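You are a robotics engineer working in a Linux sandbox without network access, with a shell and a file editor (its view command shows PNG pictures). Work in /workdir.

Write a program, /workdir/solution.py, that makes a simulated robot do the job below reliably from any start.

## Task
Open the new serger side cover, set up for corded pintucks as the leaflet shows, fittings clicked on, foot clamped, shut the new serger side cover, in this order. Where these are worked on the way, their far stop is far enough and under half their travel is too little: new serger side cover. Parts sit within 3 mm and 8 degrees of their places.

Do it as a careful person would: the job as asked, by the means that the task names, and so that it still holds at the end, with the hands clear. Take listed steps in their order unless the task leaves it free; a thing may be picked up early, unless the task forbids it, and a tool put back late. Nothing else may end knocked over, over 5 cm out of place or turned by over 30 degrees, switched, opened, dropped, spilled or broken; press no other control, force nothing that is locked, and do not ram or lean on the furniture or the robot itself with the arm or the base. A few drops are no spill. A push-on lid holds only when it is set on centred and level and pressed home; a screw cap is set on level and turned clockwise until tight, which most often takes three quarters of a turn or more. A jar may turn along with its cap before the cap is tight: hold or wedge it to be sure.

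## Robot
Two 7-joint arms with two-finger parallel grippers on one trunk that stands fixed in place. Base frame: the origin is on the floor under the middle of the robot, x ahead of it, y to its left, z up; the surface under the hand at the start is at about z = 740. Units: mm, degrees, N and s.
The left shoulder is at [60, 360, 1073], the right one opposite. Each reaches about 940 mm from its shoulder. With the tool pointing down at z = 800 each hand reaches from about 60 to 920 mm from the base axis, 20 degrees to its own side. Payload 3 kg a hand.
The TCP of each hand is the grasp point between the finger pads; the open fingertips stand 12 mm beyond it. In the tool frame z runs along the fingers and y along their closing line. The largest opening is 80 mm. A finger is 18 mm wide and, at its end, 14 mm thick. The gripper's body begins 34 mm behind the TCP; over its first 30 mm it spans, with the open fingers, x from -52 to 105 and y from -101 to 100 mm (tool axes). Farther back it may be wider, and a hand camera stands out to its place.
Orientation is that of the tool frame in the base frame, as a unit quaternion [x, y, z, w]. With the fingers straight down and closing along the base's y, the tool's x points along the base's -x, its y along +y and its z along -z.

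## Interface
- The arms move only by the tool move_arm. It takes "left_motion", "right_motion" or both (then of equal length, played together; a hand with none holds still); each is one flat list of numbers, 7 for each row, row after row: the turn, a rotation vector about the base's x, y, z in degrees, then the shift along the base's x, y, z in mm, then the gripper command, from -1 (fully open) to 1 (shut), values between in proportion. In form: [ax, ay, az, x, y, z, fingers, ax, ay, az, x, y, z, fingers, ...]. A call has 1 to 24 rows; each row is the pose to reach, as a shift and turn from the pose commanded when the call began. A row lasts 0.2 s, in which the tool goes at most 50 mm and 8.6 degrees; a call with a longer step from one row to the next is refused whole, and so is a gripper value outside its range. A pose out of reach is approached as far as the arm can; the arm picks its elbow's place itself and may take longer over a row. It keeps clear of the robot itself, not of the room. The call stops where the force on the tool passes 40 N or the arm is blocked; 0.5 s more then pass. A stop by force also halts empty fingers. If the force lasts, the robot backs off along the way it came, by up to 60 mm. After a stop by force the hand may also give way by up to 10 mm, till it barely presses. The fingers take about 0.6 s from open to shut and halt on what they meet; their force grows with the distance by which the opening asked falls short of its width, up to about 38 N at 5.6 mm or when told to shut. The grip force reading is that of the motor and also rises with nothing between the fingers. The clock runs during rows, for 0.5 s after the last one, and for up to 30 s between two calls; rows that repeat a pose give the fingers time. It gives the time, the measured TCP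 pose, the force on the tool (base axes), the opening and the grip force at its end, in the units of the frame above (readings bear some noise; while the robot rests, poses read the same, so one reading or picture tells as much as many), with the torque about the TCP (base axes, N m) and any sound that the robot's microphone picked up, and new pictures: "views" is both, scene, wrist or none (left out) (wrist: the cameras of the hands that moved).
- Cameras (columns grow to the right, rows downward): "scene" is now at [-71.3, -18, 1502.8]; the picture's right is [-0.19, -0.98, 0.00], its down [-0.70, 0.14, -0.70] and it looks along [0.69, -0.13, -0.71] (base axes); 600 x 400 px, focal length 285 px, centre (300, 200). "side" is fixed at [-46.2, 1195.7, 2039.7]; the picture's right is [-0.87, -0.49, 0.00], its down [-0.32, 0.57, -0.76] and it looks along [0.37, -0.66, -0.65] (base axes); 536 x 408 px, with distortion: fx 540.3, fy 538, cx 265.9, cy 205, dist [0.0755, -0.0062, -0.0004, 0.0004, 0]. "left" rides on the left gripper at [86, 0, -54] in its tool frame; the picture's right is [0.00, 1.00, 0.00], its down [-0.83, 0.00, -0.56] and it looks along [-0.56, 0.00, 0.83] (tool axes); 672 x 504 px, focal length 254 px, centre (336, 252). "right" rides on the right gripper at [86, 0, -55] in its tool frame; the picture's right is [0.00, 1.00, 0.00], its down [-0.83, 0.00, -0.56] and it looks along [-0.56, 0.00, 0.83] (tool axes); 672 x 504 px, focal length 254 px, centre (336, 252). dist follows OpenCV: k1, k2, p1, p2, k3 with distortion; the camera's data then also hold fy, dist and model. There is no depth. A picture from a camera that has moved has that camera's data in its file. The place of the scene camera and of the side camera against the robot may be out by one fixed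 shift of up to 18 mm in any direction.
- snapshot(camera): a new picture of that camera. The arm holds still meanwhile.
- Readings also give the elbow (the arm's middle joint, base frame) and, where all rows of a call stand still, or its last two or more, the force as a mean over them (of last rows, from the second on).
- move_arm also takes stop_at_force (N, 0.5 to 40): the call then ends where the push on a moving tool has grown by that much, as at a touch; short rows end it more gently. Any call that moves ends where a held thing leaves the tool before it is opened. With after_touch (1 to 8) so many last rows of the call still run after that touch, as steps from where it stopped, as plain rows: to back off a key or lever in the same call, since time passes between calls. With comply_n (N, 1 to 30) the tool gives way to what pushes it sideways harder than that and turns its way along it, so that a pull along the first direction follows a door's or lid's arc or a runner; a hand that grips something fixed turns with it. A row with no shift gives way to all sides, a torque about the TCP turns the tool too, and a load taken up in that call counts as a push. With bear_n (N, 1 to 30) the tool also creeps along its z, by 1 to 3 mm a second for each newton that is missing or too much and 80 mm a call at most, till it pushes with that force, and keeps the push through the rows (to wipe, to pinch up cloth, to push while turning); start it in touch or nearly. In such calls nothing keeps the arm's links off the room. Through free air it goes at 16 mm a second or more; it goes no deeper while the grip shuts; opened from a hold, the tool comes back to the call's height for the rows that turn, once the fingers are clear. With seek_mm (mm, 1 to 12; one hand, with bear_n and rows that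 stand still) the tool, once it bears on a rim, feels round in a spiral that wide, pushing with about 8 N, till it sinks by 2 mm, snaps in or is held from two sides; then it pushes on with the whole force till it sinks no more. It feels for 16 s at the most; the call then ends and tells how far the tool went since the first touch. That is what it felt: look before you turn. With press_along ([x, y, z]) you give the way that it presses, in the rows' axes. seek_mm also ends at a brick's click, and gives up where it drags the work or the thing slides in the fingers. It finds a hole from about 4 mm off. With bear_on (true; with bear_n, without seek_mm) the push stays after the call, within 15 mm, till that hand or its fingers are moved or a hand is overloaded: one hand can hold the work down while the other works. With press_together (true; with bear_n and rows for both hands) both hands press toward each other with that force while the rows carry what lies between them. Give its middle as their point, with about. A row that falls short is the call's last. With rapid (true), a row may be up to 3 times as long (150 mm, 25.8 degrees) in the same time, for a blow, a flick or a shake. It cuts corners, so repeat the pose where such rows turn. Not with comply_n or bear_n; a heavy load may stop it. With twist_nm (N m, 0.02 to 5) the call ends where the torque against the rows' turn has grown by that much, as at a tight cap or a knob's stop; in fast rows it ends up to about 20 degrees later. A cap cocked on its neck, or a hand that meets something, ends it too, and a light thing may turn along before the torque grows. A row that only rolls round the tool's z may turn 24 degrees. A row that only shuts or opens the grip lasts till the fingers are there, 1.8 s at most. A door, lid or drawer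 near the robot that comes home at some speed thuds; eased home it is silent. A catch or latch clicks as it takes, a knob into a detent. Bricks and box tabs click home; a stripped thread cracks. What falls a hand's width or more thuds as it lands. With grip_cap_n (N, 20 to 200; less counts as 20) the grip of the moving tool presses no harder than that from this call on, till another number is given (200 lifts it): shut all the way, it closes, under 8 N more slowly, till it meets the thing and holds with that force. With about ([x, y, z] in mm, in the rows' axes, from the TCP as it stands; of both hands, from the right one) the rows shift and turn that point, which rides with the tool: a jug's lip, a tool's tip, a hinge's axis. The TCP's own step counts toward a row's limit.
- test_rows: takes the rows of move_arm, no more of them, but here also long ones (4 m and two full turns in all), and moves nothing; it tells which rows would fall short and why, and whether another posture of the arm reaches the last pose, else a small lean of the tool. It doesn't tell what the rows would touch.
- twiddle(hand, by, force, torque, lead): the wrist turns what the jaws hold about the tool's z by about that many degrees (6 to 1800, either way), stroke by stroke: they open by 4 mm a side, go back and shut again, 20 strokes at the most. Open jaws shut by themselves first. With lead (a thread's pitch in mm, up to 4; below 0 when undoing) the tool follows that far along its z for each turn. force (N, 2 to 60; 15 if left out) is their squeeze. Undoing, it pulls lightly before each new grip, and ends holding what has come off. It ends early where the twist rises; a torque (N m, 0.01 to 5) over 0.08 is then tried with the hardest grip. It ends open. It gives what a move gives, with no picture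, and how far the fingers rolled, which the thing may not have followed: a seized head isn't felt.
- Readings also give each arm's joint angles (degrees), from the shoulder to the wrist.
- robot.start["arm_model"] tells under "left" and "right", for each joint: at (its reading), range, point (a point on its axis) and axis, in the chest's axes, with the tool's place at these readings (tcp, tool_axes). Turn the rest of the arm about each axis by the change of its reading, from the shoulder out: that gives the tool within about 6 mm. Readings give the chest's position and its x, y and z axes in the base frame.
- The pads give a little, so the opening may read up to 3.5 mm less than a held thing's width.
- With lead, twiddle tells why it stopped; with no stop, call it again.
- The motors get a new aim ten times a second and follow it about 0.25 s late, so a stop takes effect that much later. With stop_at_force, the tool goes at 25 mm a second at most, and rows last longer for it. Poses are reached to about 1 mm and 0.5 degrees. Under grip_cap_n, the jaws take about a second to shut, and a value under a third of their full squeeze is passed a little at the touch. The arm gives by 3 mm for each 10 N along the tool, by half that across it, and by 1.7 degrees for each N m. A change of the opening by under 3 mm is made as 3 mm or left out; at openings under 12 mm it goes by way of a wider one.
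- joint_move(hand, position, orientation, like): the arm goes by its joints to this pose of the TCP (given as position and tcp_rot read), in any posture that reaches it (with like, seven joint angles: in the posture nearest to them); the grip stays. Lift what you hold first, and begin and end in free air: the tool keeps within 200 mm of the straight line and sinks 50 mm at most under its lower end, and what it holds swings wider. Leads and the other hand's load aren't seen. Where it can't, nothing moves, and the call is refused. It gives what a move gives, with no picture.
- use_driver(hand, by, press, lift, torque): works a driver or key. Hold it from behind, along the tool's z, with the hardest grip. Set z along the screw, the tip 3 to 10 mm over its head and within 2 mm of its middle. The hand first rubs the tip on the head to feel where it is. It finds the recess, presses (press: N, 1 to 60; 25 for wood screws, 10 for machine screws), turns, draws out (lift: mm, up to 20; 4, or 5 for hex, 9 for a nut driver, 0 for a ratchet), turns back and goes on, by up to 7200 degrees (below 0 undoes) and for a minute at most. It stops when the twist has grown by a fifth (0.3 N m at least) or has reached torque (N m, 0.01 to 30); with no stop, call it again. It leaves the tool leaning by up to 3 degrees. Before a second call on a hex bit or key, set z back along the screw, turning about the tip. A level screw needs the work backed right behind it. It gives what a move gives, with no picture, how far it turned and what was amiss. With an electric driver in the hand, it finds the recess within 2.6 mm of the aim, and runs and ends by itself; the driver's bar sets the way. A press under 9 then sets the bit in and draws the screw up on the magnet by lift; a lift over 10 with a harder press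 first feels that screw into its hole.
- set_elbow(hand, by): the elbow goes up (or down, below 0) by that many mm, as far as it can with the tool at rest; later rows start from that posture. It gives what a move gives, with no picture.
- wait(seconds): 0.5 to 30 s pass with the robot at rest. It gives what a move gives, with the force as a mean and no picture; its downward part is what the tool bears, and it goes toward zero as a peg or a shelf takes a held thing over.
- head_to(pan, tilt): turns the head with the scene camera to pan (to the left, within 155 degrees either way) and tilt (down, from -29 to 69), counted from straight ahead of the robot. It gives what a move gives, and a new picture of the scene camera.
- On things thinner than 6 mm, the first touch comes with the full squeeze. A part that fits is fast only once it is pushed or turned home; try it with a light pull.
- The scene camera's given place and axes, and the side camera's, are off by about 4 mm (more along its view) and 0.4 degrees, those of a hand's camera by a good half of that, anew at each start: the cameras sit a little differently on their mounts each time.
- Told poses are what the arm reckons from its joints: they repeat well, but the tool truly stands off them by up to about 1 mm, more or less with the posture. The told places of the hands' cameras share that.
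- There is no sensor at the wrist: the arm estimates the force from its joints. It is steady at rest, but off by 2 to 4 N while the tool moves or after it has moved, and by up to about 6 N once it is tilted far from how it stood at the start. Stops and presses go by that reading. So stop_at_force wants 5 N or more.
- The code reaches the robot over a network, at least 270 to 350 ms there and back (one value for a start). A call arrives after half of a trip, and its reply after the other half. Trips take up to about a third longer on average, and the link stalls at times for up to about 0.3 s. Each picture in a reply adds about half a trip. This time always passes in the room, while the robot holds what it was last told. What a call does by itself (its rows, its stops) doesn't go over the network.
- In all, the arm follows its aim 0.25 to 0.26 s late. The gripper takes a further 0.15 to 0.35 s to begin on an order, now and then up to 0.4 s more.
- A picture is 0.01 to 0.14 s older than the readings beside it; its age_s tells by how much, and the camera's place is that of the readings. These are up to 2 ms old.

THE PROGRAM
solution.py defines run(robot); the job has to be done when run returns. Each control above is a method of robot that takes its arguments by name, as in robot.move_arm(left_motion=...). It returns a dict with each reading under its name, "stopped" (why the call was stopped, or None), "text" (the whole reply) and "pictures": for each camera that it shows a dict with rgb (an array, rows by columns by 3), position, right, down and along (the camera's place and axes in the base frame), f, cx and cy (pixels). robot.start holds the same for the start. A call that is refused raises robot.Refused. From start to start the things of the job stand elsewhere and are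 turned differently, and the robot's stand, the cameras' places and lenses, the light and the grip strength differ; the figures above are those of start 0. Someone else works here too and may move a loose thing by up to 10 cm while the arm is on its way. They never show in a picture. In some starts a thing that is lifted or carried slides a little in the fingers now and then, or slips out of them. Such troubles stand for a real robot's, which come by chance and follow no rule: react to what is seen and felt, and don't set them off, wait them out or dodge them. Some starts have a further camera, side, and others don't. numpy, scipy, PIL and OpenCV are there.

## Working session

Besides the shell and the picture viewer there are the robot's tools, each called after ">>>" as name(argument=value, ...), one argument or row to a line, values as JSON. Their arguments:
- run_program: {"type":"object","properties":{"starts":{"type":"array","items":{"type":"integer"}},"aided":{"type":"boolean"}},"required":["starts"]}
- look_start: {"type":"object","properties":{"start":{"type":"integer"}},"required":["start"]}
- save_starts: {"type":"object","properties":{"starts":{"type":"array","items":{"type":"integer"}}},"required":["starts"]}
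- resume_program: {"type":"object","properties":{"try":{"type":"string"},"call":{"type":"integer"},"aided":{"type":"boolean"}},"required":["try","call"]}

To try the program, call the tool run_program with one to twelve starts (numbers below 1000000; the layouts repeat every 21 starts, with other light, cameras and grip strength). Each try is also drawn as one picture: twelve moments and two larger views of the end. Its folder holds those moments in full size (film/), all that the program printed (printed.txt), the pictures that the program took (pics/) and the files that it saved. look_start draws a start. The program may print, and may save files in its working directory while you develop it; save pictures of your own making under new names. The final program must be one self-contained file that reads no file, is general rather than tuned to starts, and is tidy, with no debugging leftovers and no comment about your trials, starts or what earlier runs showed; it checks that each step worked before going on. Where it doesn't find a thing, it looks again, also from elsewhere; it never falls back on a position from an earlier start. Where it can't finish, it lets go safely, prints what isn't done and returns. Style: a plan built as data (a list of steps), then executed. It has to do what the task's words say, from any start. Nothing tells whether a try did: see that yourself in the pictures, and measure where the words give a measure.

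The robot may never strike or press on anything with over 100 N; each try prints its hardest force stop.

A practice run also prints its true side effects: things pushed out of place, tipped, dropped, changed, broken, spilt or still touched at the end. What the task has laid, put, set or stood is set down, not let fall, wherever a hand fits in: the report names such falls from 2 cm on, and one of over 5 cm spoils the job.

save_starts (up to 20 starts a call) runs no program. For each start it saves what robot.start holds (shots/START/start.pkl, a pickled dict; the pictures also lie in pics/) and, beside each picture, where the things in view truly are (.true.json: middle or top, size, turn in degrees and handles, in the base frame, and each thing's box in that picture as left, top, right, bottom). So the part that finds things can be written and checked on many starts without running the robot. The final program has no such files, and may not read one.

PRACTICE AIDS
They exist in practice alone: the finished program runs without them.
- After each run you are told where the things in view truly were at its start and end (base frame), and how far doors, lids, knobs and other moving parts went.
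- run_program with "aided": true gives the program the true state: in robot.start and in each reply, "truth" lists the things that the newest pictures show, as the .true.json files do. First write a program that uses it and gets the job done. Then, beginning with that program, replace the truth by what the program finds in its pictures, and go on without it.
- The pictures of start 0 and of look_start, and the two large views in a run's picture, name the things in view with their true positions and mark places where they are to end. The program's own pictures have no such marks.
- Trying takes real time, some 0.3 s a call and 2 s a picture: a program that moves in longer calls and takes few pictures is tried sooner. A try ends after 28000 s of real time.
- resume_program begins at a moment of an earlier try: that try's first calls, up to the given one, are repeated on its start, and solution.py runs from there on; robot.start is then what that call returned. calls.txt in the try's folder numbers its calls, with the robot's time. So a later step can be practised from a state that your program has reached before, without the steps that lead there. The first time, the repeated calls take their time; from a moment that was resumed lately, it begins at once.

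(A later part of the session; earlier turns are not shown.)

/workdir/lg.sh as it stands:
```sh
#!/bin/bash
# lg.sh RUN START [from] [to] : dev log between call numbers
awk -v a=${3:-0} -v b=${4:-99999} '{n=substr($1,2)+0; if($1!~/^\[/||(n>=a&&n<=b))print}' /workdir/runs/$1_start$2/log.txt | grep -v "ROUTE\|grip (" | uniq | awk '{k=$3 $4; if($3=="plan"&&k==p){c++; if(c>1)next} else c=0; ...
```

```bash
cd /workdir; cat src/d_hand.py src/i_stance.py
```

```text
# ---------------------------------------------------------------- moving

OPEN, FREE = 80.0, 16.0
NO_LOAD = np.empty((0, 4))
HOMES = {"left": (400, 380, 1250), "right": (400, -450, 1250)}
HEAD = Block((-250, -130, 0), (20, 100, 1650))
Step = collections.namedtuple("Step", "pose posture room")


def wanted_room(at_end, shifts):
    """The clearance to keep on a way, at shifts from one of its ends."""
    return np.minimum(22.0, at_end - 2 + 0.12 * np.linalg.norm(shifts, axis=-1))


def toll(steps):
    """The length of a way; stretches close to things count for more."""
    return sum(np.linalg.norm(b.pose.p - a.pose.p) * max(1.0, 2.5 - b.room / 25) for a, b in zip(steps, steps[1:]))


class Hand:
    """One arm with its gripper and its camera."""

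    def __init__(self, rig, side):
        start = rig.robot.start
        self.rig, self.side = rig, side
        chest = Pose(start["chest position"], np.array(start["chest axes"], float).T)
        self.chain = Chain(start["arm_model"][side], chest)
        self.middle = 55.0 * self.chain.handed
        self.opening, self.load = OPEN, NO_LOAD
        self.correction = ORIGIN
        self.read(start)
        self.aim = self.pose
        self.home = Pose(HOMES[side], pointing(0, 0))
        self.rest = min(self.chain.reaching(self.home), key=self.chain.strain)

    def read(self, reply):
        def reading(name):
            return np.array(reply[f"{self.side}_{name}"], float)
        self.pose = Pose(reading("position"), Rotation.from_quat(reading("tcp_rot")).as_matrix())
        self.joints, self.force = reading("joint angles"), reading("contact_force")
        self.gap = float(reading("finger_gap"))

    def balls(self):
        """The hand and what it holds, in the tool's frame."""
        return np.vstack([hand_balls(max(self.gap, self.opening)), self.load])

    def bulk(self):
        """The whole arm as something for the other one to keep away from."""
        hand = np.vstack([ball_line((0, -70, -55), (0, 70, -55), 62, 3), [(0, 0, -15, 55), (80, 0, -65, 48)],
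                          ball_line((0, 0, -130), (0, 0, -230), 75, 3)])
        links = self.chain.balls(self.joints) + (0, 0, 0, 20)
        return Balls(np.vstack([carried(np.vstack([hand, self.load]), self.pose), links]))

    def hand_room(self, solids, poses):
        own = self.balls()
        return clearance([*solids, HEAD], [carried(own, pose) for pose in poses])

    def links_room(self, solids, postures):
        return np.minimum(clearance([*solids, HEAD], self.chain.balls(postures)) - 4, self.chain.fold_room(postures))

    def postures_for(self, solids, way, postures=None):
        """Postures in which the arm can begin a way, the best first: (merit, clearance on the way, posture)."""
        rows = self.chain.follow(sweep(way), self.chain.reaching(way[0]) if postures is None else postures)
        if not len(rows):
            return []
        rooms = self.links_room(solids, rows).min(1)
        swings = np.abs(np.diff(rows, axis=1)).max((1, 2), initial=10)
        merits = np.minimum(rooms, 12) / 16 + np.minimum(rooms, 30) / 150 - self.chain.strain(rows).max(1) - swings / 30
        return [(merits[k], rooms[k], rows[k, 0]) for k in np.argsort(-merits) if rooms[k] > 1]

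    def arm_room(self, solids, way):
        """The clearance of the arm along a way, in its best posture; that of an awkward one counts for less."""
        return next((min(room, max(12 + 6 * merit, 2)) for merit, room, _ in self.postures_for(solids, way)), -1.0)

    def eased(self, poses):
        """The same poses, with more in between wherever a joint has to swing far."""
        posture = self.joints[None]
        for a, b in zip([self.aim, *poses], poses):
            before, (posture, _) = posture, self.chain.solve(b, posture)
            yield from between(a, b, 50, 8.5, min(int(np.abs(posture - before).max() / 12) + 1, 8))

    def play(self, poses, **options):
        """Goes through the poses, a row each. False if the arm was stopped on the way."""
        command = float(np.clip(1 - self.opening / 40, -1, 1))
        poses, views = list(self.eased(poses)), options.pop("views", None)
        for first in range(0, len(poses), 24):
            part = poses[first:first + 24]
            rows = [float(x) for pose in part
                    for x in (*rotation_vector(pose.R @ self.aim.R.T), *(pose.p - self.aim.p), command)]
            if views and first + 24 >= len(poses):
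                options["views"] = views
            self.rig.call("move_arm", **{f"{self.side}_motion": rows}, **options)
            if self.rig.halt:
                return False
            self.aim = part[-1]
        return True

    def go(self, *way, step=25.0, pause=True, **options):
        """Goes straight from pose to pose, pausing for a row at each or only at the last."""
        legs = [between(a, b, step) + [b] * (pause or b is way[-1]) for a, b in zip((self.aim, *way), way)]
        return self.play(sum(legs, []), **options)

    def must_go(self, *way, **options):
        if not self.go(*way, **options):
            raise Trouble(f"the {self.side} hand was stopped: {self.rig.halt}")

    def go_exactly(self, goal, **options):
        """Goes to a pose in free air, and then takes out what it has missed by."""
        self.must_go(goal, **options)
        self.aim = self.pose
        if np.linalg.norm(self.pose.p - goal.p) > 0.3:
            self.must_go(goal)
            self.aim = self.pose

    def touch(self, goal, step=4.0, force=6.0):
        """Goes toward the goal till it meets something. Returns how far short of the goal that is."""
        short = np.inf
        for more in (0, 3, 6, 6):
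            stopped = not self.go(goal, step=step, stop_at_force=force + more)
            before, short = short, np.linalg.norm(goal.p - self.pose.p)
            if not stopped or short < 5 or before - short < 1:
                break
        return short

    def press(self, limit=36.0):
        """Pushes down a little at a time, till something snaps home. False if nothing does."""
        start, heard = self.aim, len(self.rig.sounds)
        for _ in range(10):
            if not self.go(self.aim.shifted(-2.5 * Z), step=1.3) or self.force[2] > limit or self.rig.heard(heard):
                break
        self.go(Pose(self.pose.p, start.R))
        return self.rig.heard(heard)

    def grip(self, opening):
        self.opening = opening
        self.play([self.aim] * 2)

    def look(self):
        self.play([self.aim], views="wrist")
        return View(self, self.rig.reply["pictures"][self.side])

    def steps_along(self, solids, poses, posture, least):
        """Steps through a row of poses from a posture, as far as the arm gets with at least these clearances."""
        steps = []
        for pose, room, need in zip(poses, self.hand_room(solids, poses), np.broadcast_to(least, len(poses))):
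            rows = self.chain.follow([pose], posture) if steps else posture[None, None]
            if room < need or not len(rows) or len(steps) > 2 and self.links_room(solids, rows[0, 0]) < 1:
                break
            posture = rows[0, 0]
            steps.append(Step(pose, posture, room))
        return steps

    def exits(self, solids, pose, posture):
        """Rows of steps from a pose up into free air, straight or first aside; the roomiest first."""
        own = carried(self.balls(), pose)
        here = clearance(solids, own)

        def merit(aside):
            shifts = shifts_along([aside, aside + 180 * Z])
            lack = (wanted_room(here, shifts) - clearance(solids, swept(own, shifts))).max()
            return -max(lack, 0) - 0.02 * np.linalg.norm(aside)
        for aside in sorted([0 * Z, *rings((30, 10), (70, 20), (130, 30), count=8)], key=merit, reverse=True)[:8]:
            turning = pose.shifted(aside)
            poses = sweep([pose, turning, turning.shifted(max(1330 - turning.p[2], 0) * Z)])
            least = np.minimum(wanted_room(here, np.array([other.p for other in poses]) - pose.p), 5)
            steps = self.steps_along(solids, poses, posture, least)
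            if any(step.room > FREE for step in steps):
                yield steps

    def swing(self, solids, start, end):
        """The steps by which the joints go evenly from one posture to another, if that is well clear of everything."""
        postures = np.linspace(start, end, int(np.abs(end - start).max() / 2) + 2)
        links, poses = self.links_room(solids, postures), self.chain.poses(postures)
        if links.min() < min(FREE, links[0] - 1, links[-1] - 1) or self.hand_room(solids, poses[-1:0:-5]).min() < FREE:
            return []
        rooms = self.hand_room(solids, poses)
        return [Step(*step) for step in zip(poses, postures, rooms)] if rooms[1:].min() > FREE else []

    def stopovers(self, solids, leaving, coming, count=320):
        """Postures in free air, strewn at random between two sets of postures and the posture of rest."""
        a, b = CHANCE.choice(leaving, count), CHANCE.choice(coming, count)
        a[::4], b[1::4] = self.rest, self.rest
        strewn = a + (b - a) * CHANCE.random((count, 1)) + CHANCE.normal(0, 25, (count, 7)) * CHANCE.random((count, 1))
        strewn = np.clip(strewn, self.chain.low + 8, self.chain.high - 8)
        poses = self.chain.poses(strewn)
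        rooms = np.minimum(self.links_room(solids, strewn), self.hand_room(solids, poses))
        modest = [pose.p[0] > 300 and pose.p[2] < 1400 and pose.R[2, 2] < 0.2 for pose in poses]
        return strewn[(rooms > 1.5 * FREE) & modest]

    def across(self, solids, outs, backs):
        """The shortest route that leaves by one of the exits and comes in by another, or None.

        A swing from posture to posture is tested once it is part of the shortest route that is left;
        where one fails, the untested ones that are like it become less promising.
        """
        leaving, coming = ([steps[:k + 1] for steps in exits
                            for k in np.flatnonzero([step.room > FREE for step in steps])[::3]]
                           for exits in (outs, backs))
        gates = [[way[-1].posture for way in ways] for ways in (leaving, coming)]
        postures = np.vstack([*gates, self.rest, self.stopovers(solids, *gates)])
        places, turned = self.chain.forward(postures)[0], postures * (2, 2, 2, 2, 0.6, 1, 0.6)
        efforts, source, swings = distance_matrix(turned, turned), len(postures), {}
        costs, untested = np.pad(60 + efforts + 1.4 * distance_matrix(places, places), (0, 2)), np.ones_like(efforts)
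        costs[source, :len(leaving)] = [1 + toll(way) for way in leaving]
        costs[len(leaving):len(leaving + coming), source + 1] = [1 + toll(way) for way in coming]
        while len(swings) < 600:
            _, before = dijkstra(costs, indices=source, return_predecessors=True)
            path = [before[source + 1]]
            while path[0] >= 0 and before[path[0]] != source:
                path.insert(0, before[path[0]])
            if path[0] < 0:
                break
            pairs = list(zip(path, path[1:]))
            if all(pair in swings for pair in pairs):
                middle = [step for pair in pairs for step in swings[pair][1:]]
                return leaving[path[0]] + middle[:-1] + coming[path[-1] - len(leaving)][::-1]
            for a, b in sorted(set(pairs) - set(swings)):
                swings[a, b], untested[a, b] = self.swing(solids, postures[a], postures[b]), 0
                costs[a, b] = 60 + efforts[a, b] + toll(swings[a, b]) if swings[a, b] else 0
                if not swings[a, b]:
                    costs[:source, :source] += 40 * untested * np.outer(*np.exp(-efforts[[a, b]] / 80))
        return None

    def plan(self, solids, goal, then=()):
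        """The steps of a route to the goal, in a posture in which the poses after it can be reached; or None."""
        ends = self.hand_room(solids, [self.aim, goal])
        choices = self.postures_for(solids, [goal, *then]) if ends[1] > 2 else []
        if not choices:
            return None
        poses = sweep([self.aim, goal])
        places = np.array([pose.p for pose in poses])
        wanted = np.minimum(wanted_room(ends[0], places - self.aim.p), wanted_room(ends[1], places - goal.p))
        straight = self.steps_along(solids, poses, self.joints, wanted - 1)
        onward = len(straight) == len(poses) and self.postures_for(solids, [goal, *then], straight[-1].posture)
        if onward and onward[0][0] > choices[0][0] - 0.15:
            return straight
        tried, outs = [], list(itertools.islice(self.exits(solids, self.aim, self.joints), 3))
        choices.sort(key=lambda choice: np.linalg.norm(choice[2] - self.joints) / 1200 - choice[0])
        for _, _, posture in choices:
            if outs and len(tried) < 3 and all(np.abs(posture - other).max() > 30 for other in tried):
                tried.append(posture)
                backs = list(itertools.islice(self.exits(solids, goal, posture), 3))
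                if route := backs and self.across(solids, outs, backs):
                    return route
        return straight if onward else None

    def hop(self, step):
        """Goes to a step by its joints. False if the robot knows no such way."""
        try:
            self.rig.call("joint_move", hand=self.side, position=step.pose.p.tolist(), like=step.posture.tolist(),
                          orientation=Rotation.from_matrix(step.pose.R).as_quat().tolist())
        except Refusal:
            return False
        if self.rig.halt:
            raise Trouble(f"the {self.side} hand was stopped: {self.rig.halt}")
        self.aim = step.pose
        return True

    def take_route(self, solids, route):
        """Goes by its joints where it is in free air, so that the elbow is under control; elsewhere by slow rows."""
        for free, stretch in itertools.groupby(route[1:], key=lambda step: step.room > FREE):
            steps = list(stretch)
            if not free:
                self.must_go(*(step.pose for step in steps), step=12, pause=False)
            while free and steps:
                near = np.cumprod([np.abs(step.posture - self.joints).max() < 60 for step in steps]).sum()
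                clear = (k for k in range(near - 1, -1, -2) if self.swing(solids, self.joints, steps[k].posture))
                k = next((k for k in itertools.islice(clear, 0, 9, 3) if self.hop(steps[k])), None)
                if k is None:
                    k = min(3, len(steps) - 1)
                    self.must_go(*(step.pose for step in steps[:k + 1]), step=12, pause=False)
                steps = steps[k + 1:]
        self.aim = self.pose


class Rig:
    """The robot: it keeps both hands' readings, and what was last heard, up to date."""

    def __init__(self, robot):
        self.robot, self.reply, self.sounds, self.halt = robot, robot.start, [], None
        self.left, self.right = Hand(self, "left"), Hand(self, "right")

    def call(self, control, **arguments):
        try:
            self.reply = getattr(self.robot, control)(**arguments)
        except self.robot.Refused as refusal:
            raise Refusal(f"{control} was refused: {refusal}") from None
        lines = self.reply["text"].splitlines()
        self.sounds += [line for line in lines if line.startswith("heard")]
        self.halt = self.reply["stopped"] or next((line for line in lines if "out of reach" in line), None)
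        for hand in (self.left, self.right):
            if f"{hand.side}_position" in self.reply:
                hand.read(self.reply)
            if self.halt:
                hand.aim = hand.pose
        if self.halt and "left the tool" in self.halt:
            self.left.load = self.right.load = NO_LOAD
            raise Trouble("what was gripped has slipped out of the fingers")
        return self.reply

    def heard(self, since):
        """Whether something has clicked or snapped since that many sounds were heard."""
        return any("click" in sound or "snap" in sound for sound in self.sounds[since:])


# ---------------------------------------------------------------- choosing how to carry a part

ROOMY, GOOD, TIGHT = 12.0, 6.0, 1.0
BED_CORNER = (-102, -156, BED)
LEFT_SIDE, RIGHT_SIDE = [(-260, 120), (260, 420), (-60, 220)], [(-320, -700), (260, -200), (-80, -470)]
Stance = collections.namedtuple("Stance", "score hand spot grasp place pose loaded empty")
Stance.__doc__ = "A hand at a spot: the part's place, the tool's pose, and its ways off with and without the part."
Leg = collections.namedtuple("Leg", "merit part take leave")
NO_LEG = Leg(-np.inf, None, None, None)


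class Chooser:
    """Finds the roomiest way to carry a part, as the bench stands now. With a whim, it may choose another."""

    def __init__(self, bench, hands, whim=0.0):
        self.bench, self.hands, self.whim = bench, hands, whim
        self.solids, self.named = functools.cache(bench.solids), functools.cache(bench.named)
        for method in (self.grasps, self.stance, self.ways_off, self.table_places):
            setattr(self, method.__name__, functools.cache(method))

    def grasps(self, part, spot, rough):
        """The grasps that suit a part as it rests, with the fingers no lower than the floor."""
        pose, kind = spot.poses[0], part.kind
        return [grasp.altered(dip * pose.R[2], self.whim * CHANCE.random())
                for grasp in (kind.pinches(pose.R) if rough else kind.grasps if pose.upright else kind.fall_grasps)
                if (dip := grasp.dip(pose, spot.floor)) < 13]

    def ways_off(self, part, spot):
        """Rows of shifts that free a part, the plainest first: straight up, or first aside along the table."""
        if spot.ground != ("table",):
            return [[spot.rise * Z]]
        balls, solids = carried(part.kind.balls, spot.poses[0]), self.solids(part.name, *spot.ground)
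        ways = []
        for aside in [0 * Z, *rings((20, 4), (45, 4), (80, 4), (130, 4), count=12)]:
            way = [aside, aside + spot.rise * Z][not aside.any():]
            room = clearance(solids, swept(balls, shifts_along(way)), ROOMY)
            if room.min() > min(room[0], GOOD) - 1:
                ways.append((min(room[-3:].min(), GOOD) - 0.03 * np.linalg.norm(aside), way))
        return [way for _, way in sorted(ways, key=lambda pair: -pair[0])]

    @staticmethod
    def ways_clear(part, tool, opening, up):
        """The ways, up or back, by which the open hand gets clear of a part, each with the room for its palm."""
        for way in (55 * up, -55 * tool.R[:, 2]):
            bodies = swept(carried(hand_balls(opening), tool), shifts_along([way]))
            if clearance(part.kind.body, bodies).min() > 0.5:
                yield 2 * clearance(part.kind.body, bodies[:, :len(PALM)]).min(), way

    def stance(self, hand, part, spot, grasp):
        """The roomiest stance that an arm can take at a spot with a grasp, or None."""
        up, drop = spot.poses[0].R[2], grasp.dip(spot.poses[0] @ spot.offset, spot.floor)
        tool = (spot.offset @ grasp).shifted(drop * up)
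        places = sorted((place for place in spot.poses if hand.chain.spare(place @ tool) > 2),
                        key=lambda place: abs(wrapped(heading(place.R @ tool.R[:, 1]) - 90 - hand.middle)))
        if not places or drop > 10:
            return None
        solids, ground = self.solids(part.name, *spot.ground), self.named(*spot.ground)
        own, poses = hand_balls(grasp.opening), [place @ tool for place in places]
        bodies = np.array([carried(own, pose) for pose in poses])
        bounds = np.min([clearance(solids, bodies, ROOMY), 2 * clearance(ground, bodies[:, :len(PALM)], ROOMY),
                         [hand.chain.spare(pose) for pose in poses]], axis=0) - drop / 3
        best, least = None, TIGHT
        outs = list(self.ways_clear(part, tool, grasp.opening, up)) if bounds.max() > least else []
        for k in np.argsort(-bounds.round(), kind="stable") if outs else ():
            if bounds[k] < least + 0.5:
                break

            def roomiest(ways):
                found = (0.0, None)
                for limit, way in ways:
                    room = min(clearance(solids, swept(bodies[k], shifts_along(way)), ROOMY).min(), limit, bounds[k],
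                               hand.chain.spare(poses[k].shifted(way[-1])))
                    found = (room, way) if room > found[0] else found
                    if room > bounds[k] - 2:
                        break
                return found
            score, empty = roomiest((limit, [places[k].R @ way]) for limit, way in outs)
            if score > least:
                ahead = poses[k].R[:, 2] * (1, 1, 0)
                score, loaded = roomiest((score, way) for n, way in enumerate(self.ways_off(part, spot))
                                         if n < 4 or unit(way[0]) @ ahead < -0.9 * np.linalg.norm(ahead))
            if score > least:
                way = [poses[k].shifted(by) for by in (*empty, 0 * Z, *loaded)]
                score = min(score, hand.arm_room(solids + ground, way))
            if score > least:
                best, least = Stance(score, hand, spot, grasp, places[k], poses[k], loaded, empty[0]), score
        return best

    def leg(self, part, source, spots_for, least=-np.inf, rough=False):
        """The best single carry from the source to one of the spots that a function gives for each grasp."""
        enough = ROOMY - 1 if part.kind.is_round and source.poses[0].upright else GOOD
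        best, options = NO_LEG._replace(merit=least), []
        for hand in self.hands:
            across = abs(source.poses[0].p[1] - hand.home.p[1])
            options += [(grasp.cost + spot.cost + max(0.0, across - 500) / 100, across, hand, grasp, spot)
                        for grasp in self.grasps(part, source, rough) for spot in spots_for(grasp)]
        for cost, _, hand, grasp, spot in sorted(options, key=lambda option: option[:2]):
            if best.merit >= enough - cost:
                break
            take = self.stance(hand, part, source, grasp)
            leave = take and take.score - cost > best.merit and self.stance(hand, part, spot, grasp)
            if leave and leave.score - cost > best.merit:
                best = Leg(min(take.score, leave.score) - cost, part, take, leave)
        return best if best.part else NO_LEG

    def table_places(self, part):
        """A free place on the table beside the serger, away from a part: on its side, or on both if it is on top."""
        away, (_, v, z) = [Post(part.middle() - 100 * Z, 200, 60)], self.bench.serger.local(part.middle())
        sides = [LEFT_SIDE, RIGHT_SIDE][::1 if v > -100 else -1][:1 + (z > BED)]
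        return [self.bench.free_places(*side, away)[0] for side in sides]

    def stops(self, part, R, step=15):
        """Spots where a part can be put down on its way, turned so: on the bed's corner and on the table."""
        kind, stops = part.kind, []
        for point, ground in [(self.bench.serger.at(BED_CORNER), "bed")] * (kind is not BAR) + [
                (place, "table") for place in self.table_places(part)]:
            poses = all_round(kind.resting(R, point), point, step)
            rooms = clearance(self.solids(part.name, ground), [carried(kind.balls, pose) for pose in poses])
            if rooms.max() > GOOD and np.linalg.norm(part.middle() - point) > 60:
                stops.append(Spot([pose for pose, room in zip(poses, rooms) if room > GOOD], (ground,), 25))
        return stops

    def way_stops(self, part):
        """Stops that leave a part standing or lying as it is; one for each yaw, where that matters."""
        for R in [np.eye(3)] if part.pose.upright and part.kind is not BAR else part.kind.falls:
            if part.kind.any_yaw(R):
                yield from self.stops(part, R)
            else:
                for stop in self.stops(part, R, 45):
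                    yield from (Spot([pose], stop.ground, stop.rise) for pose in stop.poses)

    def direct(self, part, source, targets, least):
        """The best single carry to a target or, for a fallen part, to where it stands again."""
        if source.poses[0].upright or part.kind is BAR:
            return self.leg(part, source, lambda grasp: targets, least)
        stops = self.stops(part, np.eye(3))

        def leaning(grasp):
            axis = unit(np.cross(Z, grasp.R[:, 2]) + 1e-6 * grasp.R[:, 1])
            tilt, most = math.degrees(math.acos(-grasp.R[2, 2])), np.hypot(*axis[:2] * part.kind.steady) + 0.1
            for lean in {0, *(vec(0.4, 0.7, 1) * most // 10 * 10)}:
                if tilt - lean < 105:
                    cost = 4 * lean / most + max(0, tilt - lean - 65) / 12
                    yield from (stop.leaning(part.kind.resting(turn(axis, lean), 0 * Z), cost) for stop in stops)
        return self.leg(part, source, leaning, least)

    def first_leg(self, parts, targets):
        """The first leg of the best way to bring one of the parts on, directly or by way of a stop."""
        sources, best = {part: self.bench.spot_of(part) for part in parts}, NO_LEG
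        for part, source in sources.items():
            best = max(best, self.direct(part, source, targets, best.merit), key=lambda leg: leg.merit)
        for part, source in sources.items():
            for stop in self.way_stops(part) if source.rise else ():
                if best.merit >= GOOD - 2 - 3 * (not part.pose.upright):
                    return best
                leg = self.leg(part, source, lambda grasp: [stop], best.merit + 2)
                if leg.part and (onward := self.direct(part, stop, targets, best.merit + 2)).part:
                    best = leg._replace(merit=min(leg.merit, onward.merit) - 1.5)
        return best

    def next_leg(self, parts, targets):
        """The next carry on the way of one of the parts to a target; it may only make room, or pull it clear."""
        parts = [part for part in parts if part.located().pose.upright] or parts[:1]
        leg = self.first_leg(parts, targets)
        room, part = leg.take.score if leg.part else 0.0, leg.part or parts[0]
        near = {other: np.linalg.norm(other.middle() - part.middle()) for other in self.bench.parts.values()
                if other.loose and other.kind.is_round and other.pose and other not in parts}
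        neighbours = [other for other in sorted(near, key=near.get)[:4] if near[other] < 250]
        for group in [[other] for other in neighbours] + [neighbours] if room < GOOD / 2 and neighbours else ():
            freed = Chooser(self.bench.lacking(group), self.hands).first_leg(parts, targets)
            for other in group if freed.part and freed.take.score > room + 2 else ():
                aside = self.aside(other, part)
                if aside.merit > 0:
                    return aside
        if room < 2 * TIGHT:
            stops = self.stops(part, part.pose.R)[::-1]
            clear = self.leg(part, self.bench.spot_of(part), lambda grasp: stops, rough=True)
            leg = clear if clear.part and clear.take.score > room else leg
        if leg.part is None:
            raise Trouble(f"no hand can bring the {part.name} to its place")
        return leg

    def aside(self, part, other):
        """The best carry of a part to a free place on the table, away from another one."""
        places = self.bench.free_places(*RIGHT_SIDE, [Post(other.pose.p, 100, 130)])[:4]
        spots = [Spot(all_round(part.kind.resting(part.pose.R, place), place, 15), ("table",), 160) for place in places]
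        return self.leg(part, self.bench.spot_of(part), lambda grasp: spots)

    def ways_down(self, hand, part, grasp):
        """The stances in which a hand can put down what it holds: standing, or else lying."""
        for R in [np.eye(3)] * (part.kind is not BAR) + part.kind.falls:
            yield from filter(None, (self.stance(hand, part, stop, grasp) for stop in self.stops(part, R)[::-1]))
```

```bash
cd /workdir; for s in 118 122; do echo == $s; cat runs/053_start$s/printed.txt | cut -c1-160 | head -40; done; cat exp/near.py
```

```text
== 118
[56] trouble: lay the foot ready on the needle plate: let go
[191] trouble: lay the guide ready on the bed: let go
[375] trouble: click the guide into its pocket: the fingers don't come down beside the guide's tube
[391] trouble: click the guide into its pocket: the fingers don't come down beside the guide's tube
[407] trouble: click the guide into its pocket: the fingers don't come down beside the guide's tube
[423] trouble: click the guide into its pocket: the fingers don't come down beside the guide's tube
[439] trouble: click the guide into its pocket: the fingers don't come down beside the guide's tube
[454] trouble: click the guide into its pocket: the fingers don't come down beside the guide's tube
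[471] trouble: click the guide into its pocket: the fingers don't come down beside the guide's tube
[487] trouble: click the guide into its pocket: the fingers don't come down beside the guide's tube
[490] not done: click the guide into its pocket; shut the side cover; take the hands clear
calls 490 cpu 145
== 122
[58] trouble: lay the foot ready on the needle plate: let go
[185] trouble: lay the guide ready on the bed: let go
[247] trouble: lay the guide ready on the bed: the fingers have missed the guide
[277] trouble: lay the guide ready on the bed: the guide isn't to be seen
[331] trouble: lay the guide ready on the bed: the guide isn't to be seen
[405] trouble: lay the guide ready on the bed: the guide wasn't seen as expected
[441] trouble: lay the guide ready on the bed: the guide wasn't seen as expected
[454] trouble: lay the guide ready on the bed: the guide isn't to be seen
[544] trouble: lay the guide ready on the bed: the guide wasn't seen as expected
[547] not done: lay the guide ready on the bed; open the side cover; slide the foot under the presser bar; clamp the foot with the lever; try the foot with a li
calls 547 cpu 437

# ---- experiment: let the foot and the guide go beside the cover, to practise the recovery
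import random as _rnd
_put=Worker.put;_done=set()
def _pt(j,leave,*a):
    h,p=leave.hand,j.hold.part
    if p.name in('foot','guide') and p.name not in _done:
        _done.add(p.name);rng=_rnd.Random(int(j.bench.serger.p[0]*100)+len(_done))
        for _ in range(40):
            P=j.bench.serger@Pose((rng.uniform(-100,-40),rng.uniform(35,55),rng.uniform(840,880)),pointing(rng.uniform(-140,20),30))
            if j.try_travel(h,P): break
        _log('DROPPED',p.name,_loc(h.pose.p));h.grip(50);h.play([h.aim]*4);h.grip(0);h.load=NO_LOAD
        raise Trouble('let go')
    return _put(j,leave,*a)
Worker.put=_pt
PLAN=PLAN[:8]+PLAN[-2:]
```

```bash
cd /workdir; N=150 W=170 ./lg.sh 053 122 180 330; grep -n "89\|force" runs/053_start122/calls.txt | head -20
```

```text
[182 t384]   carried 46 top 955
[182 t384] DROPPED guide [-63.0, 45.3, 846.8]
[185 t390] ##### trouble: lay the guide ready on the bed: let go
[191 t401]   look left [-54.0, 401.1, 1219.7] az -10 tilt 8 gap 80.0
[193 t404]   look left [-183.2, 192.4, 1200.2] az 15 tilt 22 gap 80.0
[196 t410]   look left [89.8, 242.1, 1220.4] az 20 tilt -20 gap 80.0
[199 t415]   look left [161.8, 439.4, 1199.7] az -60 tilt 10 gap 80.0
[201 t418]   look left [170.6, 287.3, 1199.9] az -105 tilt -8 gap 80.0
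[205 t425]   look right [-320.5, -332.0, 1220.1] az 5 tilt 8 gap 80.0
[207 t429]   look right [-279.0, -70.7, 1199.5] az -5 tilt 22 gap 80.0
[210 t435]   look right [-80.2, -344.4, 1220.0] az -30 tilt -20 gap 80.0
[212 t438]   look right [-301.0, -658.2, 1200.0] az -20 tilt 10 gap 80.0
[215 t443]   look right [-200.3, -556.2, 1200.4] az 60 tilt 10 gap 80.0
[217 t446]   look right [-83.9, -471.2, 1200.4] az 105 tilt -8 gap 80.0
[217 t446]   measure search reel True [-237.7, -301.8, 740.0] yaw -20.0 lean 0 by [-0.0, 0.1, 0.0] [0.86, 0.79, 0.62, 0.37, 0.86, 0.92, 0.77, 0.87, 0.81]
[217 t446]   measure search cap True [-67.5, -426.6, 740.0] yaw -20.0 lean 0 by [0.2, 0.0, 0.0] [1.0, 1.0, 0.37, 0.0, 1.0, 1.0, 1.0, 1.0, 1.0, 1.0]
[217 t446]   measure search bar True [147.0, -515.9, 750.1] yaw -27.7 lean 1 by [0.1, -0.0, 0.0] [0.46, 0.6, 0.4, 0.82, 0.66, 0.86, 0.87, 0.72, 0.6]
[217 t446]   measure search holder 1 True [-198.7, -525.9, 740.0] yaw -20.0 lean 0 by [0.1, 0.0, 0.0] [1.0, 0.0, 1.0, 0.96, 1.0, 1.0, 1.0, 1.0]
[217 t446]   measure search holder 2 True [-130.8, -345.8, 740.0] yaw -20.0 lean 0 by [0.2, 0.0, 0.0] [0.74, 0.98, 0.95, 0.0, 1.0, 0.94, 1.0, 1.0, 1.0, 1.0]
[217 t446]   measure search holder 3 True [-113.6, -491.9, 740.0] yaw -20.0 lean 0 by [0.1, 0.1, 0.0] [0.92, 0.0, 0.92, 0.92, 1.0, 1.0, 1.0, 1.0]
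[217 t446]   measure search orange cone True [-18.8, -524.6, 740.0] yaw -20.0 lean 0 by [0.0, -0.0, 0.0] [0.39, 0.0, 0.0, 0.97, 1.0, 0.86, 0.99, 0.93, 1.0]
[217 t446]   measure search yellow cone True [-52.1, -626.7, 740.0] yaw -20.0 lean 0 by [0.1, -0.1, 0.0] [0.8, 0.0, 0.0, 0.98, 0.98, 0.92, 0.94, 0.89, 1.0]
[217 t446]   measure search blue cone True [21.3, -398.6, 740.0] yaw -20.0 lean 0 by [0.3, 0.1, 0.0] [0.0, 0.35, 0.0, 0.0, 0.0, 0.91, 0.73, 0.76, 0.99, 0.89, 0.82]
[217 t446]   candidates guide 11 ['[-70.8, 46.4, 746.3] yaw -55.9 lean 96'] 42s
[219 t480]   plan left [-34.2, 33.1, 818.3] az -10 tilt 0 None 0.0s [-7.0, -38.0, 2.0, 128.0, 2.0, 90.0, -5.0]
[219 t480]   plan left [-55.4, 16.8, 818.3] az -55 tilt 0 None 0.0s [-7.0, -38.0, 2.0, 128.0, 2.0, 90.0, -5.0]
[223 t488]   look left [-65.9, 55.9, 825.7] az -55 tilt 30 gap 80.0
[223 t488]   plan left [-61.5, 55.9, 826.0] az -100 tilt 30 None 0.0s [9.0, 33.0, 31.0, 131.0, 30.0, -10.0, -54.0]
[223 t488]   plan left [-70.4, 49.0, 826.0] az 35 tilt 30 None 0.0s [9.0, 33.0, 31.0, 131.0, 30.0, -10.0, -54.0]
[228 t497]   look left [-31.1, 108.1, 790.9] az 80 tilt -30 gap 80.0
[228 t497]   candidates guide 2 ['[-71.0, 46.9, 746.3] yaw -62.4 lean 97'] 10s
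[228 t497]   find guide True [-71.0, 46.9, 746.3] yaw -62.4 lean 97 10.4s
[228 t497]   plan left [-34.0, 32.9, 818.2] az -10 tilt 0 None 0.0s [20.0, 32.0, 8.0, 121.0, 56.0, 30.0, 56.0]
[228 t497]   plan left [-55.2, 16.6, 818.2] az -55 tilt 0 None 0.0s [20.0, 32.0, 8.0, 121.0, 56.0, 30.0, 56.0]
[232 t515]   look left [-65.4, 55.8, 825.9] az -55 tilt 30 gap 80.0
[232 t515]   plan left [-61.2, 55.7, 826.0] az -100 tilt 30 None 0.0s [10.0, 32.0, 21.0, 132.0, -18.0, -10.0, -11.0]
[232 t515]   plan left [-70.2, 48.8, 826.0] az 35 tilt 30 None 0.0s [10.0, 32.0, 21.0, 132.0, -18.0, -10.0, -11.0]
[236 t523]   look left [-30.7, 107.9, 790.7] az 80 tilt -30 gap 80.0
[236 t523]   candidates guide 2 ['[-71.0, 46.8, 746.3] yaw -62.5 lean 97'] 10s
[236 t523]   find guide True [-71.0, 46.8, 746.3] yaw -62.5 lean 97 10.1s
[236 t523]   move guide left tilt -50 -50 az 120 -75 room 6 6 [0.0, 0.0, 45.0] table [-72.6, 221.6, 746.3] yaw 102.5 lean 97 offset 0.0 [0.0, 0.0, 0.0] 1s
[237 t536]   plan left [-64.7, 52.5, 904.1] az 120 tilt -50 None 0.0s [20.0, 32.0, 8.0, 121.0, 56.0, 30.0, 57.0]
[237 t536]   plan left [-64.7, 52.5, 899.1] az 120 tilt -50 None 0.0s [20.0, 32.0, 8.0, 121.0, 56.0, 30.0, 57.0]
[241 t544]   look left [-64.4, 51.7, 809.0] az 120 tilt -50 gap 35.8
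[241 t544]   measure approach guide True [-70.7, 47.4, 746.3] yaw -61.9 lean 97 by [0.1, 0.7, -0.0] [0.78]
[241 t544]   measure approach guide True [-70.7, 47.4, 746.2] yaw -61.7 lean 97 by [0.0, -0.0, -0.0] [0.78]
[244 t550]   touch short 1.6 [-64.3, 53.0, 755.7]
[245 t551]   call move_arm left [-61.6, 54.0, 758.2] F [-1.1, 2.6, 6.1] gap 1.8 [] stopped in row 1 (left hand): the force  
[247 t556] ##### trouble: lay the guide ready on the bed: the fingers have missed the guide
[248 t558]   plan left [-33.7, 33.5, 818.2] az -10 tilt 0 None 0.0s [33.0, 31.0, 3.0, 121.0, 138.0, 25.0, 23.0]
[248 t558]   plan left [-55.0, 17.1, 818.2] az -55 tilt 0 None 0.0s [33.0, 31.0, 3.0, 121.0, 138.0, 25.0, 23.0]
[253 t568]   look left [-65.5, 56.5, 826.0] az -55 tilt 30 gap 80.0
[253 t568]   plan left [-61.0, 56.2, 826.0] az -100 tilt 30 None 0.0s [10.0, 32.0, 26.0, 133.0, 5.0, -10.0, -31.0]
[253 t568]   plan left [-70.0, 49.4, 826.0] az 35 tilt 30 None 0.0s [10.0, 32.0, 26.0, 133.0, 5.0, -10.0, -31.0]
[258 t578]   look left [-30.9, 108.9, 791.6] az 80 tilt -30 gap 80.0
[258 t578]   candidates guide 2 ['[-54.7, 39.3, 746.3] yaw -65.6 lean 97'] 7s
[258 t578]   find guide True [-54.7, 39.3, 746.3] yaw -65.6 lean 97 7.5s
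[258 t578]   move guide left tilt 30 30 az -45 -15 room 5 12 [-10.0, 17.0, 4.0] bed [-106.4, -162.1, 861.3] yaw -35.6 lean 97 offset 0.0 [0.0, 0.0, 0.0] 1s
[262 t595]   look left [-71.9, 93.4, 889.1] az -45 tilt 30 gap 28.6
[264 t599]   look left [-60.0, 68.3, 802.0] az -45 tilt 30 gap 28.6
[264 t599]   measure approach guide False [-54.7, 39.3, 746.3] yaw -65.6 lean 97 by [0.0, 0.0, 0.0] [0.37]
[265 t601]   plan left [-17.5, 25.0, 818.3] az -10 tilt 0 None 0.0s [22.0, 34.0, 13.0, 133.0, -0.0, -16.0, -14.0]
[265 t601]   plan left [-38.7, 8.6, 818.3] az -55 tilt 0 None 0.0s [22.0, 34.0, 13.0, 133.0, -0.0, -16.0, -14.0]
[271 t612]   look left [-105.7, 76.4, 791.1] az -190 tilt -30 gap 80.0
[271 t612]   plan left [30.0, 63.4, 751.5] az 35 tilt -60 None 0.0s [31.0, 30.0, 4.0, 125.0, -100.0, 14.0, -58.0]
[271 t612]   plan left [-125.6, 21.5, 751.5] az -145 tilt -60 None 0.0s [31.0, 30.0, 4.0, 125.0, -100.0, 14.0, -58.0]
[277 t624]   look left [-76.8, 59.3, 873.9] az -10 tilt 30 gap 80.0
[277 t624]   candidates guide 2 [] 10s
[277 t624]   find guide False [-54.7, 39.3, 746.3] yaw -65.6 lean 97 9.8s
[277 t624] ##### trouble: lay the guide ready on the bed: the guide isn't to be seen
[280 t640]   look left [-54.3, 401.9, 1219.8] az -10 tilt 8 gap 80.0
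[282 t643]   look left [-183.3, 193.2, 1200.4] az 15 tilt 22 gap 80.0
[285 t648]   look left [90.4, 243.1, 1220.6] az 20 tilt -20 gap 80.0
[288 t654]   look left [161.9, 440.6, 1200.1] az -60 tilt 10 gap 80.0
[290 t657]   look left [170.8, 288.2, 1200.1] az -105 tilt -8 gap 80.0
[294 t664]   look right [-320.4, -332.0, 1219.9] az 5 tilt 8 gap 80.0
[296 t668]   look right [-278.8, -70.3, 1200.1] az -5 tilt 22 gap 80.0
[299 t674]   look right [-80.5, -344.7, 1219.8] az -30 tilt -20 gap 80.0
[301 t677]   look right [-301.0, -657.7, 1199.6] az -20 tilt 10 gap 80.0
[304 t682]   look right [-200.2, -556.0, 1199.9] az 60 tilt 10 gap 80.0
[306 t685]   look right [-83.8, -471.2, 1199.7] az 105 tilt -8 gap 80.0
[306 t685]   measure search reel True [-237.7, -301.8, 740.0] yaw -20.0 lean 0 by [-0.0, -0.0, 0.0] [0.84, 0.81, 0.57, 0.39, 0.86, 0.94, 0.77, 0.79, 0.86]
[306 t685]   measure search cap True [-67.6, -426.4, 740.0] yaw -20.0 lean 0 by [-0.1, 0.1, 0.0] [1.0, 1.0, 0.35, 0.0, 1.0, 1.0, 1.0, 1.0, 1.0, 1.0]
[306 t685]   measure search bar True [147.0, -515.8, 750.1] yaw -27.7 lean 1 by [-0.0, 0.1, -0.0] [0.44, 0.59, 0.35, 0.78, 0.66, 0.86, 0.88, 0.74, 0.59]
[306 t685]   measure search holder 1 True [-198.8, -525.7, 740.0] yaw -20.0 lean 0 by [-0.1, 0.2, 0.0] [1.0, 0.0, 0.96, 0.95, 1.0, 1.0, 0.99, 1.0]
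[306 t685]   measure search holder 2 True [-130.9, -345.6, 740.0] yaw -20.0 lean 0 by [-0.2, 0.2, 0.0] [0.7, 0.95, 0.96, 0.0, 1.0, 0.96, 1.0, 1.0, 1.0, 1.0]
[306 t685]   measure search holder 3 True [-113.6, -491.7, 740.0] yaw -20.0 lean 0 by [-0.1, 0.2, 0.0] [0.87, 0.0, 0.94, 0.92, 1.0, 1.0, 1.0, 1.0]
[306 t685]   measure search orange cone True [-18.9, -524.5, 740.0] yaw -20.0 lean 0 by [-0.1, 0.1, 0.0] [0.39, 0.0, 0.0, 0.97, 1.0, 0.87, 0.99, 0.94, 1.0]
[306 t685]   measure search yellow cone True [-52.1, -626.4, 740.0] yaw -20.0 lean 0 by [-0.1, 0.2, 0.0] [0.74, 0.0, 0.0, 0.98, 0.97, 0.86, 0.94, 0.89, 1.0]
[306 t685]   measure search blue cone True [21.1, -398.4, 740.0] yaw -20.0 lean 0 by [-0.3, 0.1, 0.0] [0.0, 0.37, 0.0, 0.0, 0.05, 0.83, 0.71, 0.73, 0.99, 0.85, 0.86]
[306 t685]   candidates guide 11 ['[-48.9, 35.0, 754.1] yaw -134.9 lean 122'] 36s
[308 t720]   plan left [-14.1, 22.1, 822.9] az -10 tilt 0 None 0.0s [-6.0, -38.0, 2.0, 128.0, 1.0, 90.0, -5.0]
[308 t720]   plan left [-35.3, 5.8, 822.9] az -55 tilt 0 None 0.0s [-6.0, -38.0, 2.0, 128.0, 1.0, 90.0, -5.0]
[313 t729]   look left [-102.2, 73.3, 795.6] az -190 tilt -30 gap 80.0
[313 t729]   plan left [33.5, 60.5, 756.2] az 35 tilt -60 None 0.0s [29.0, 30.0, 6.0, 124.0, -99.0, 15.0, -60.0]
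[313 t729]   plan left [-122.2, 18.7, 756.2] az -145 tilt -60 None 0.0s [29.0, 30.0, 6.0, 124.0, -99.0, 15.0, -60.0]
[319 t742]   look left [-73.6, 56.5, 878.2] az -10 tilt 30 gap 80.0
[319 t742]   candidates guide 2 ['[-54.3, 39.3, 746.2] yaw -63.4 lean 97'] 11s
[319 t742]   find guide True [-54.3, 39.3, 746.2] yaw -63.4 lean 97 10.7s
[319 t742]   plan left [-17.3, 25.3, 818.2] az -10 tilt 0 None 0.0s [42.0, 21.0, -8.0, 128.0, -67.0, 10.0, 89.0]
[319 t742]   plan left [-38.5, 8.9, 818.2] az -55 tilt 0 None 0.0s [42.0, 21.0, -8.0, 128.0, -67.0, 10.0, 89.0]
[325 t764]   look left [-105.2, 76.4, 790.8] az -190 tilt -30 gap 80.0
[325 t764]   plan left [30.2, 63.6, 751.5] az 35 tilt -60 None 0.0s [32.0, 30.0, 4.0, 125.0, -101.0, 14.0, -58.0]
[325 t764]   plan left [-125.4, 21.8, 751.5] az -145 tilt -60 None 0.0s [32.0, 30.0, 4.0, 125.0, -101.0, 14.0, -58.0]
89:89 192.9 s joint_move
132:132 289.6 s move_arm
185:185 389.8 s move_arm
189:189 398.3 s joint_move
289:289 656.1 s joint_move
370:370 890.0 s joint_move
371:371 892.3 s joint_move
372:372 893.7 s move_arm
373:373 894.7 s move_arm
389:389 945.2 s move_arm
489:489 1198.4 s move_arm
```

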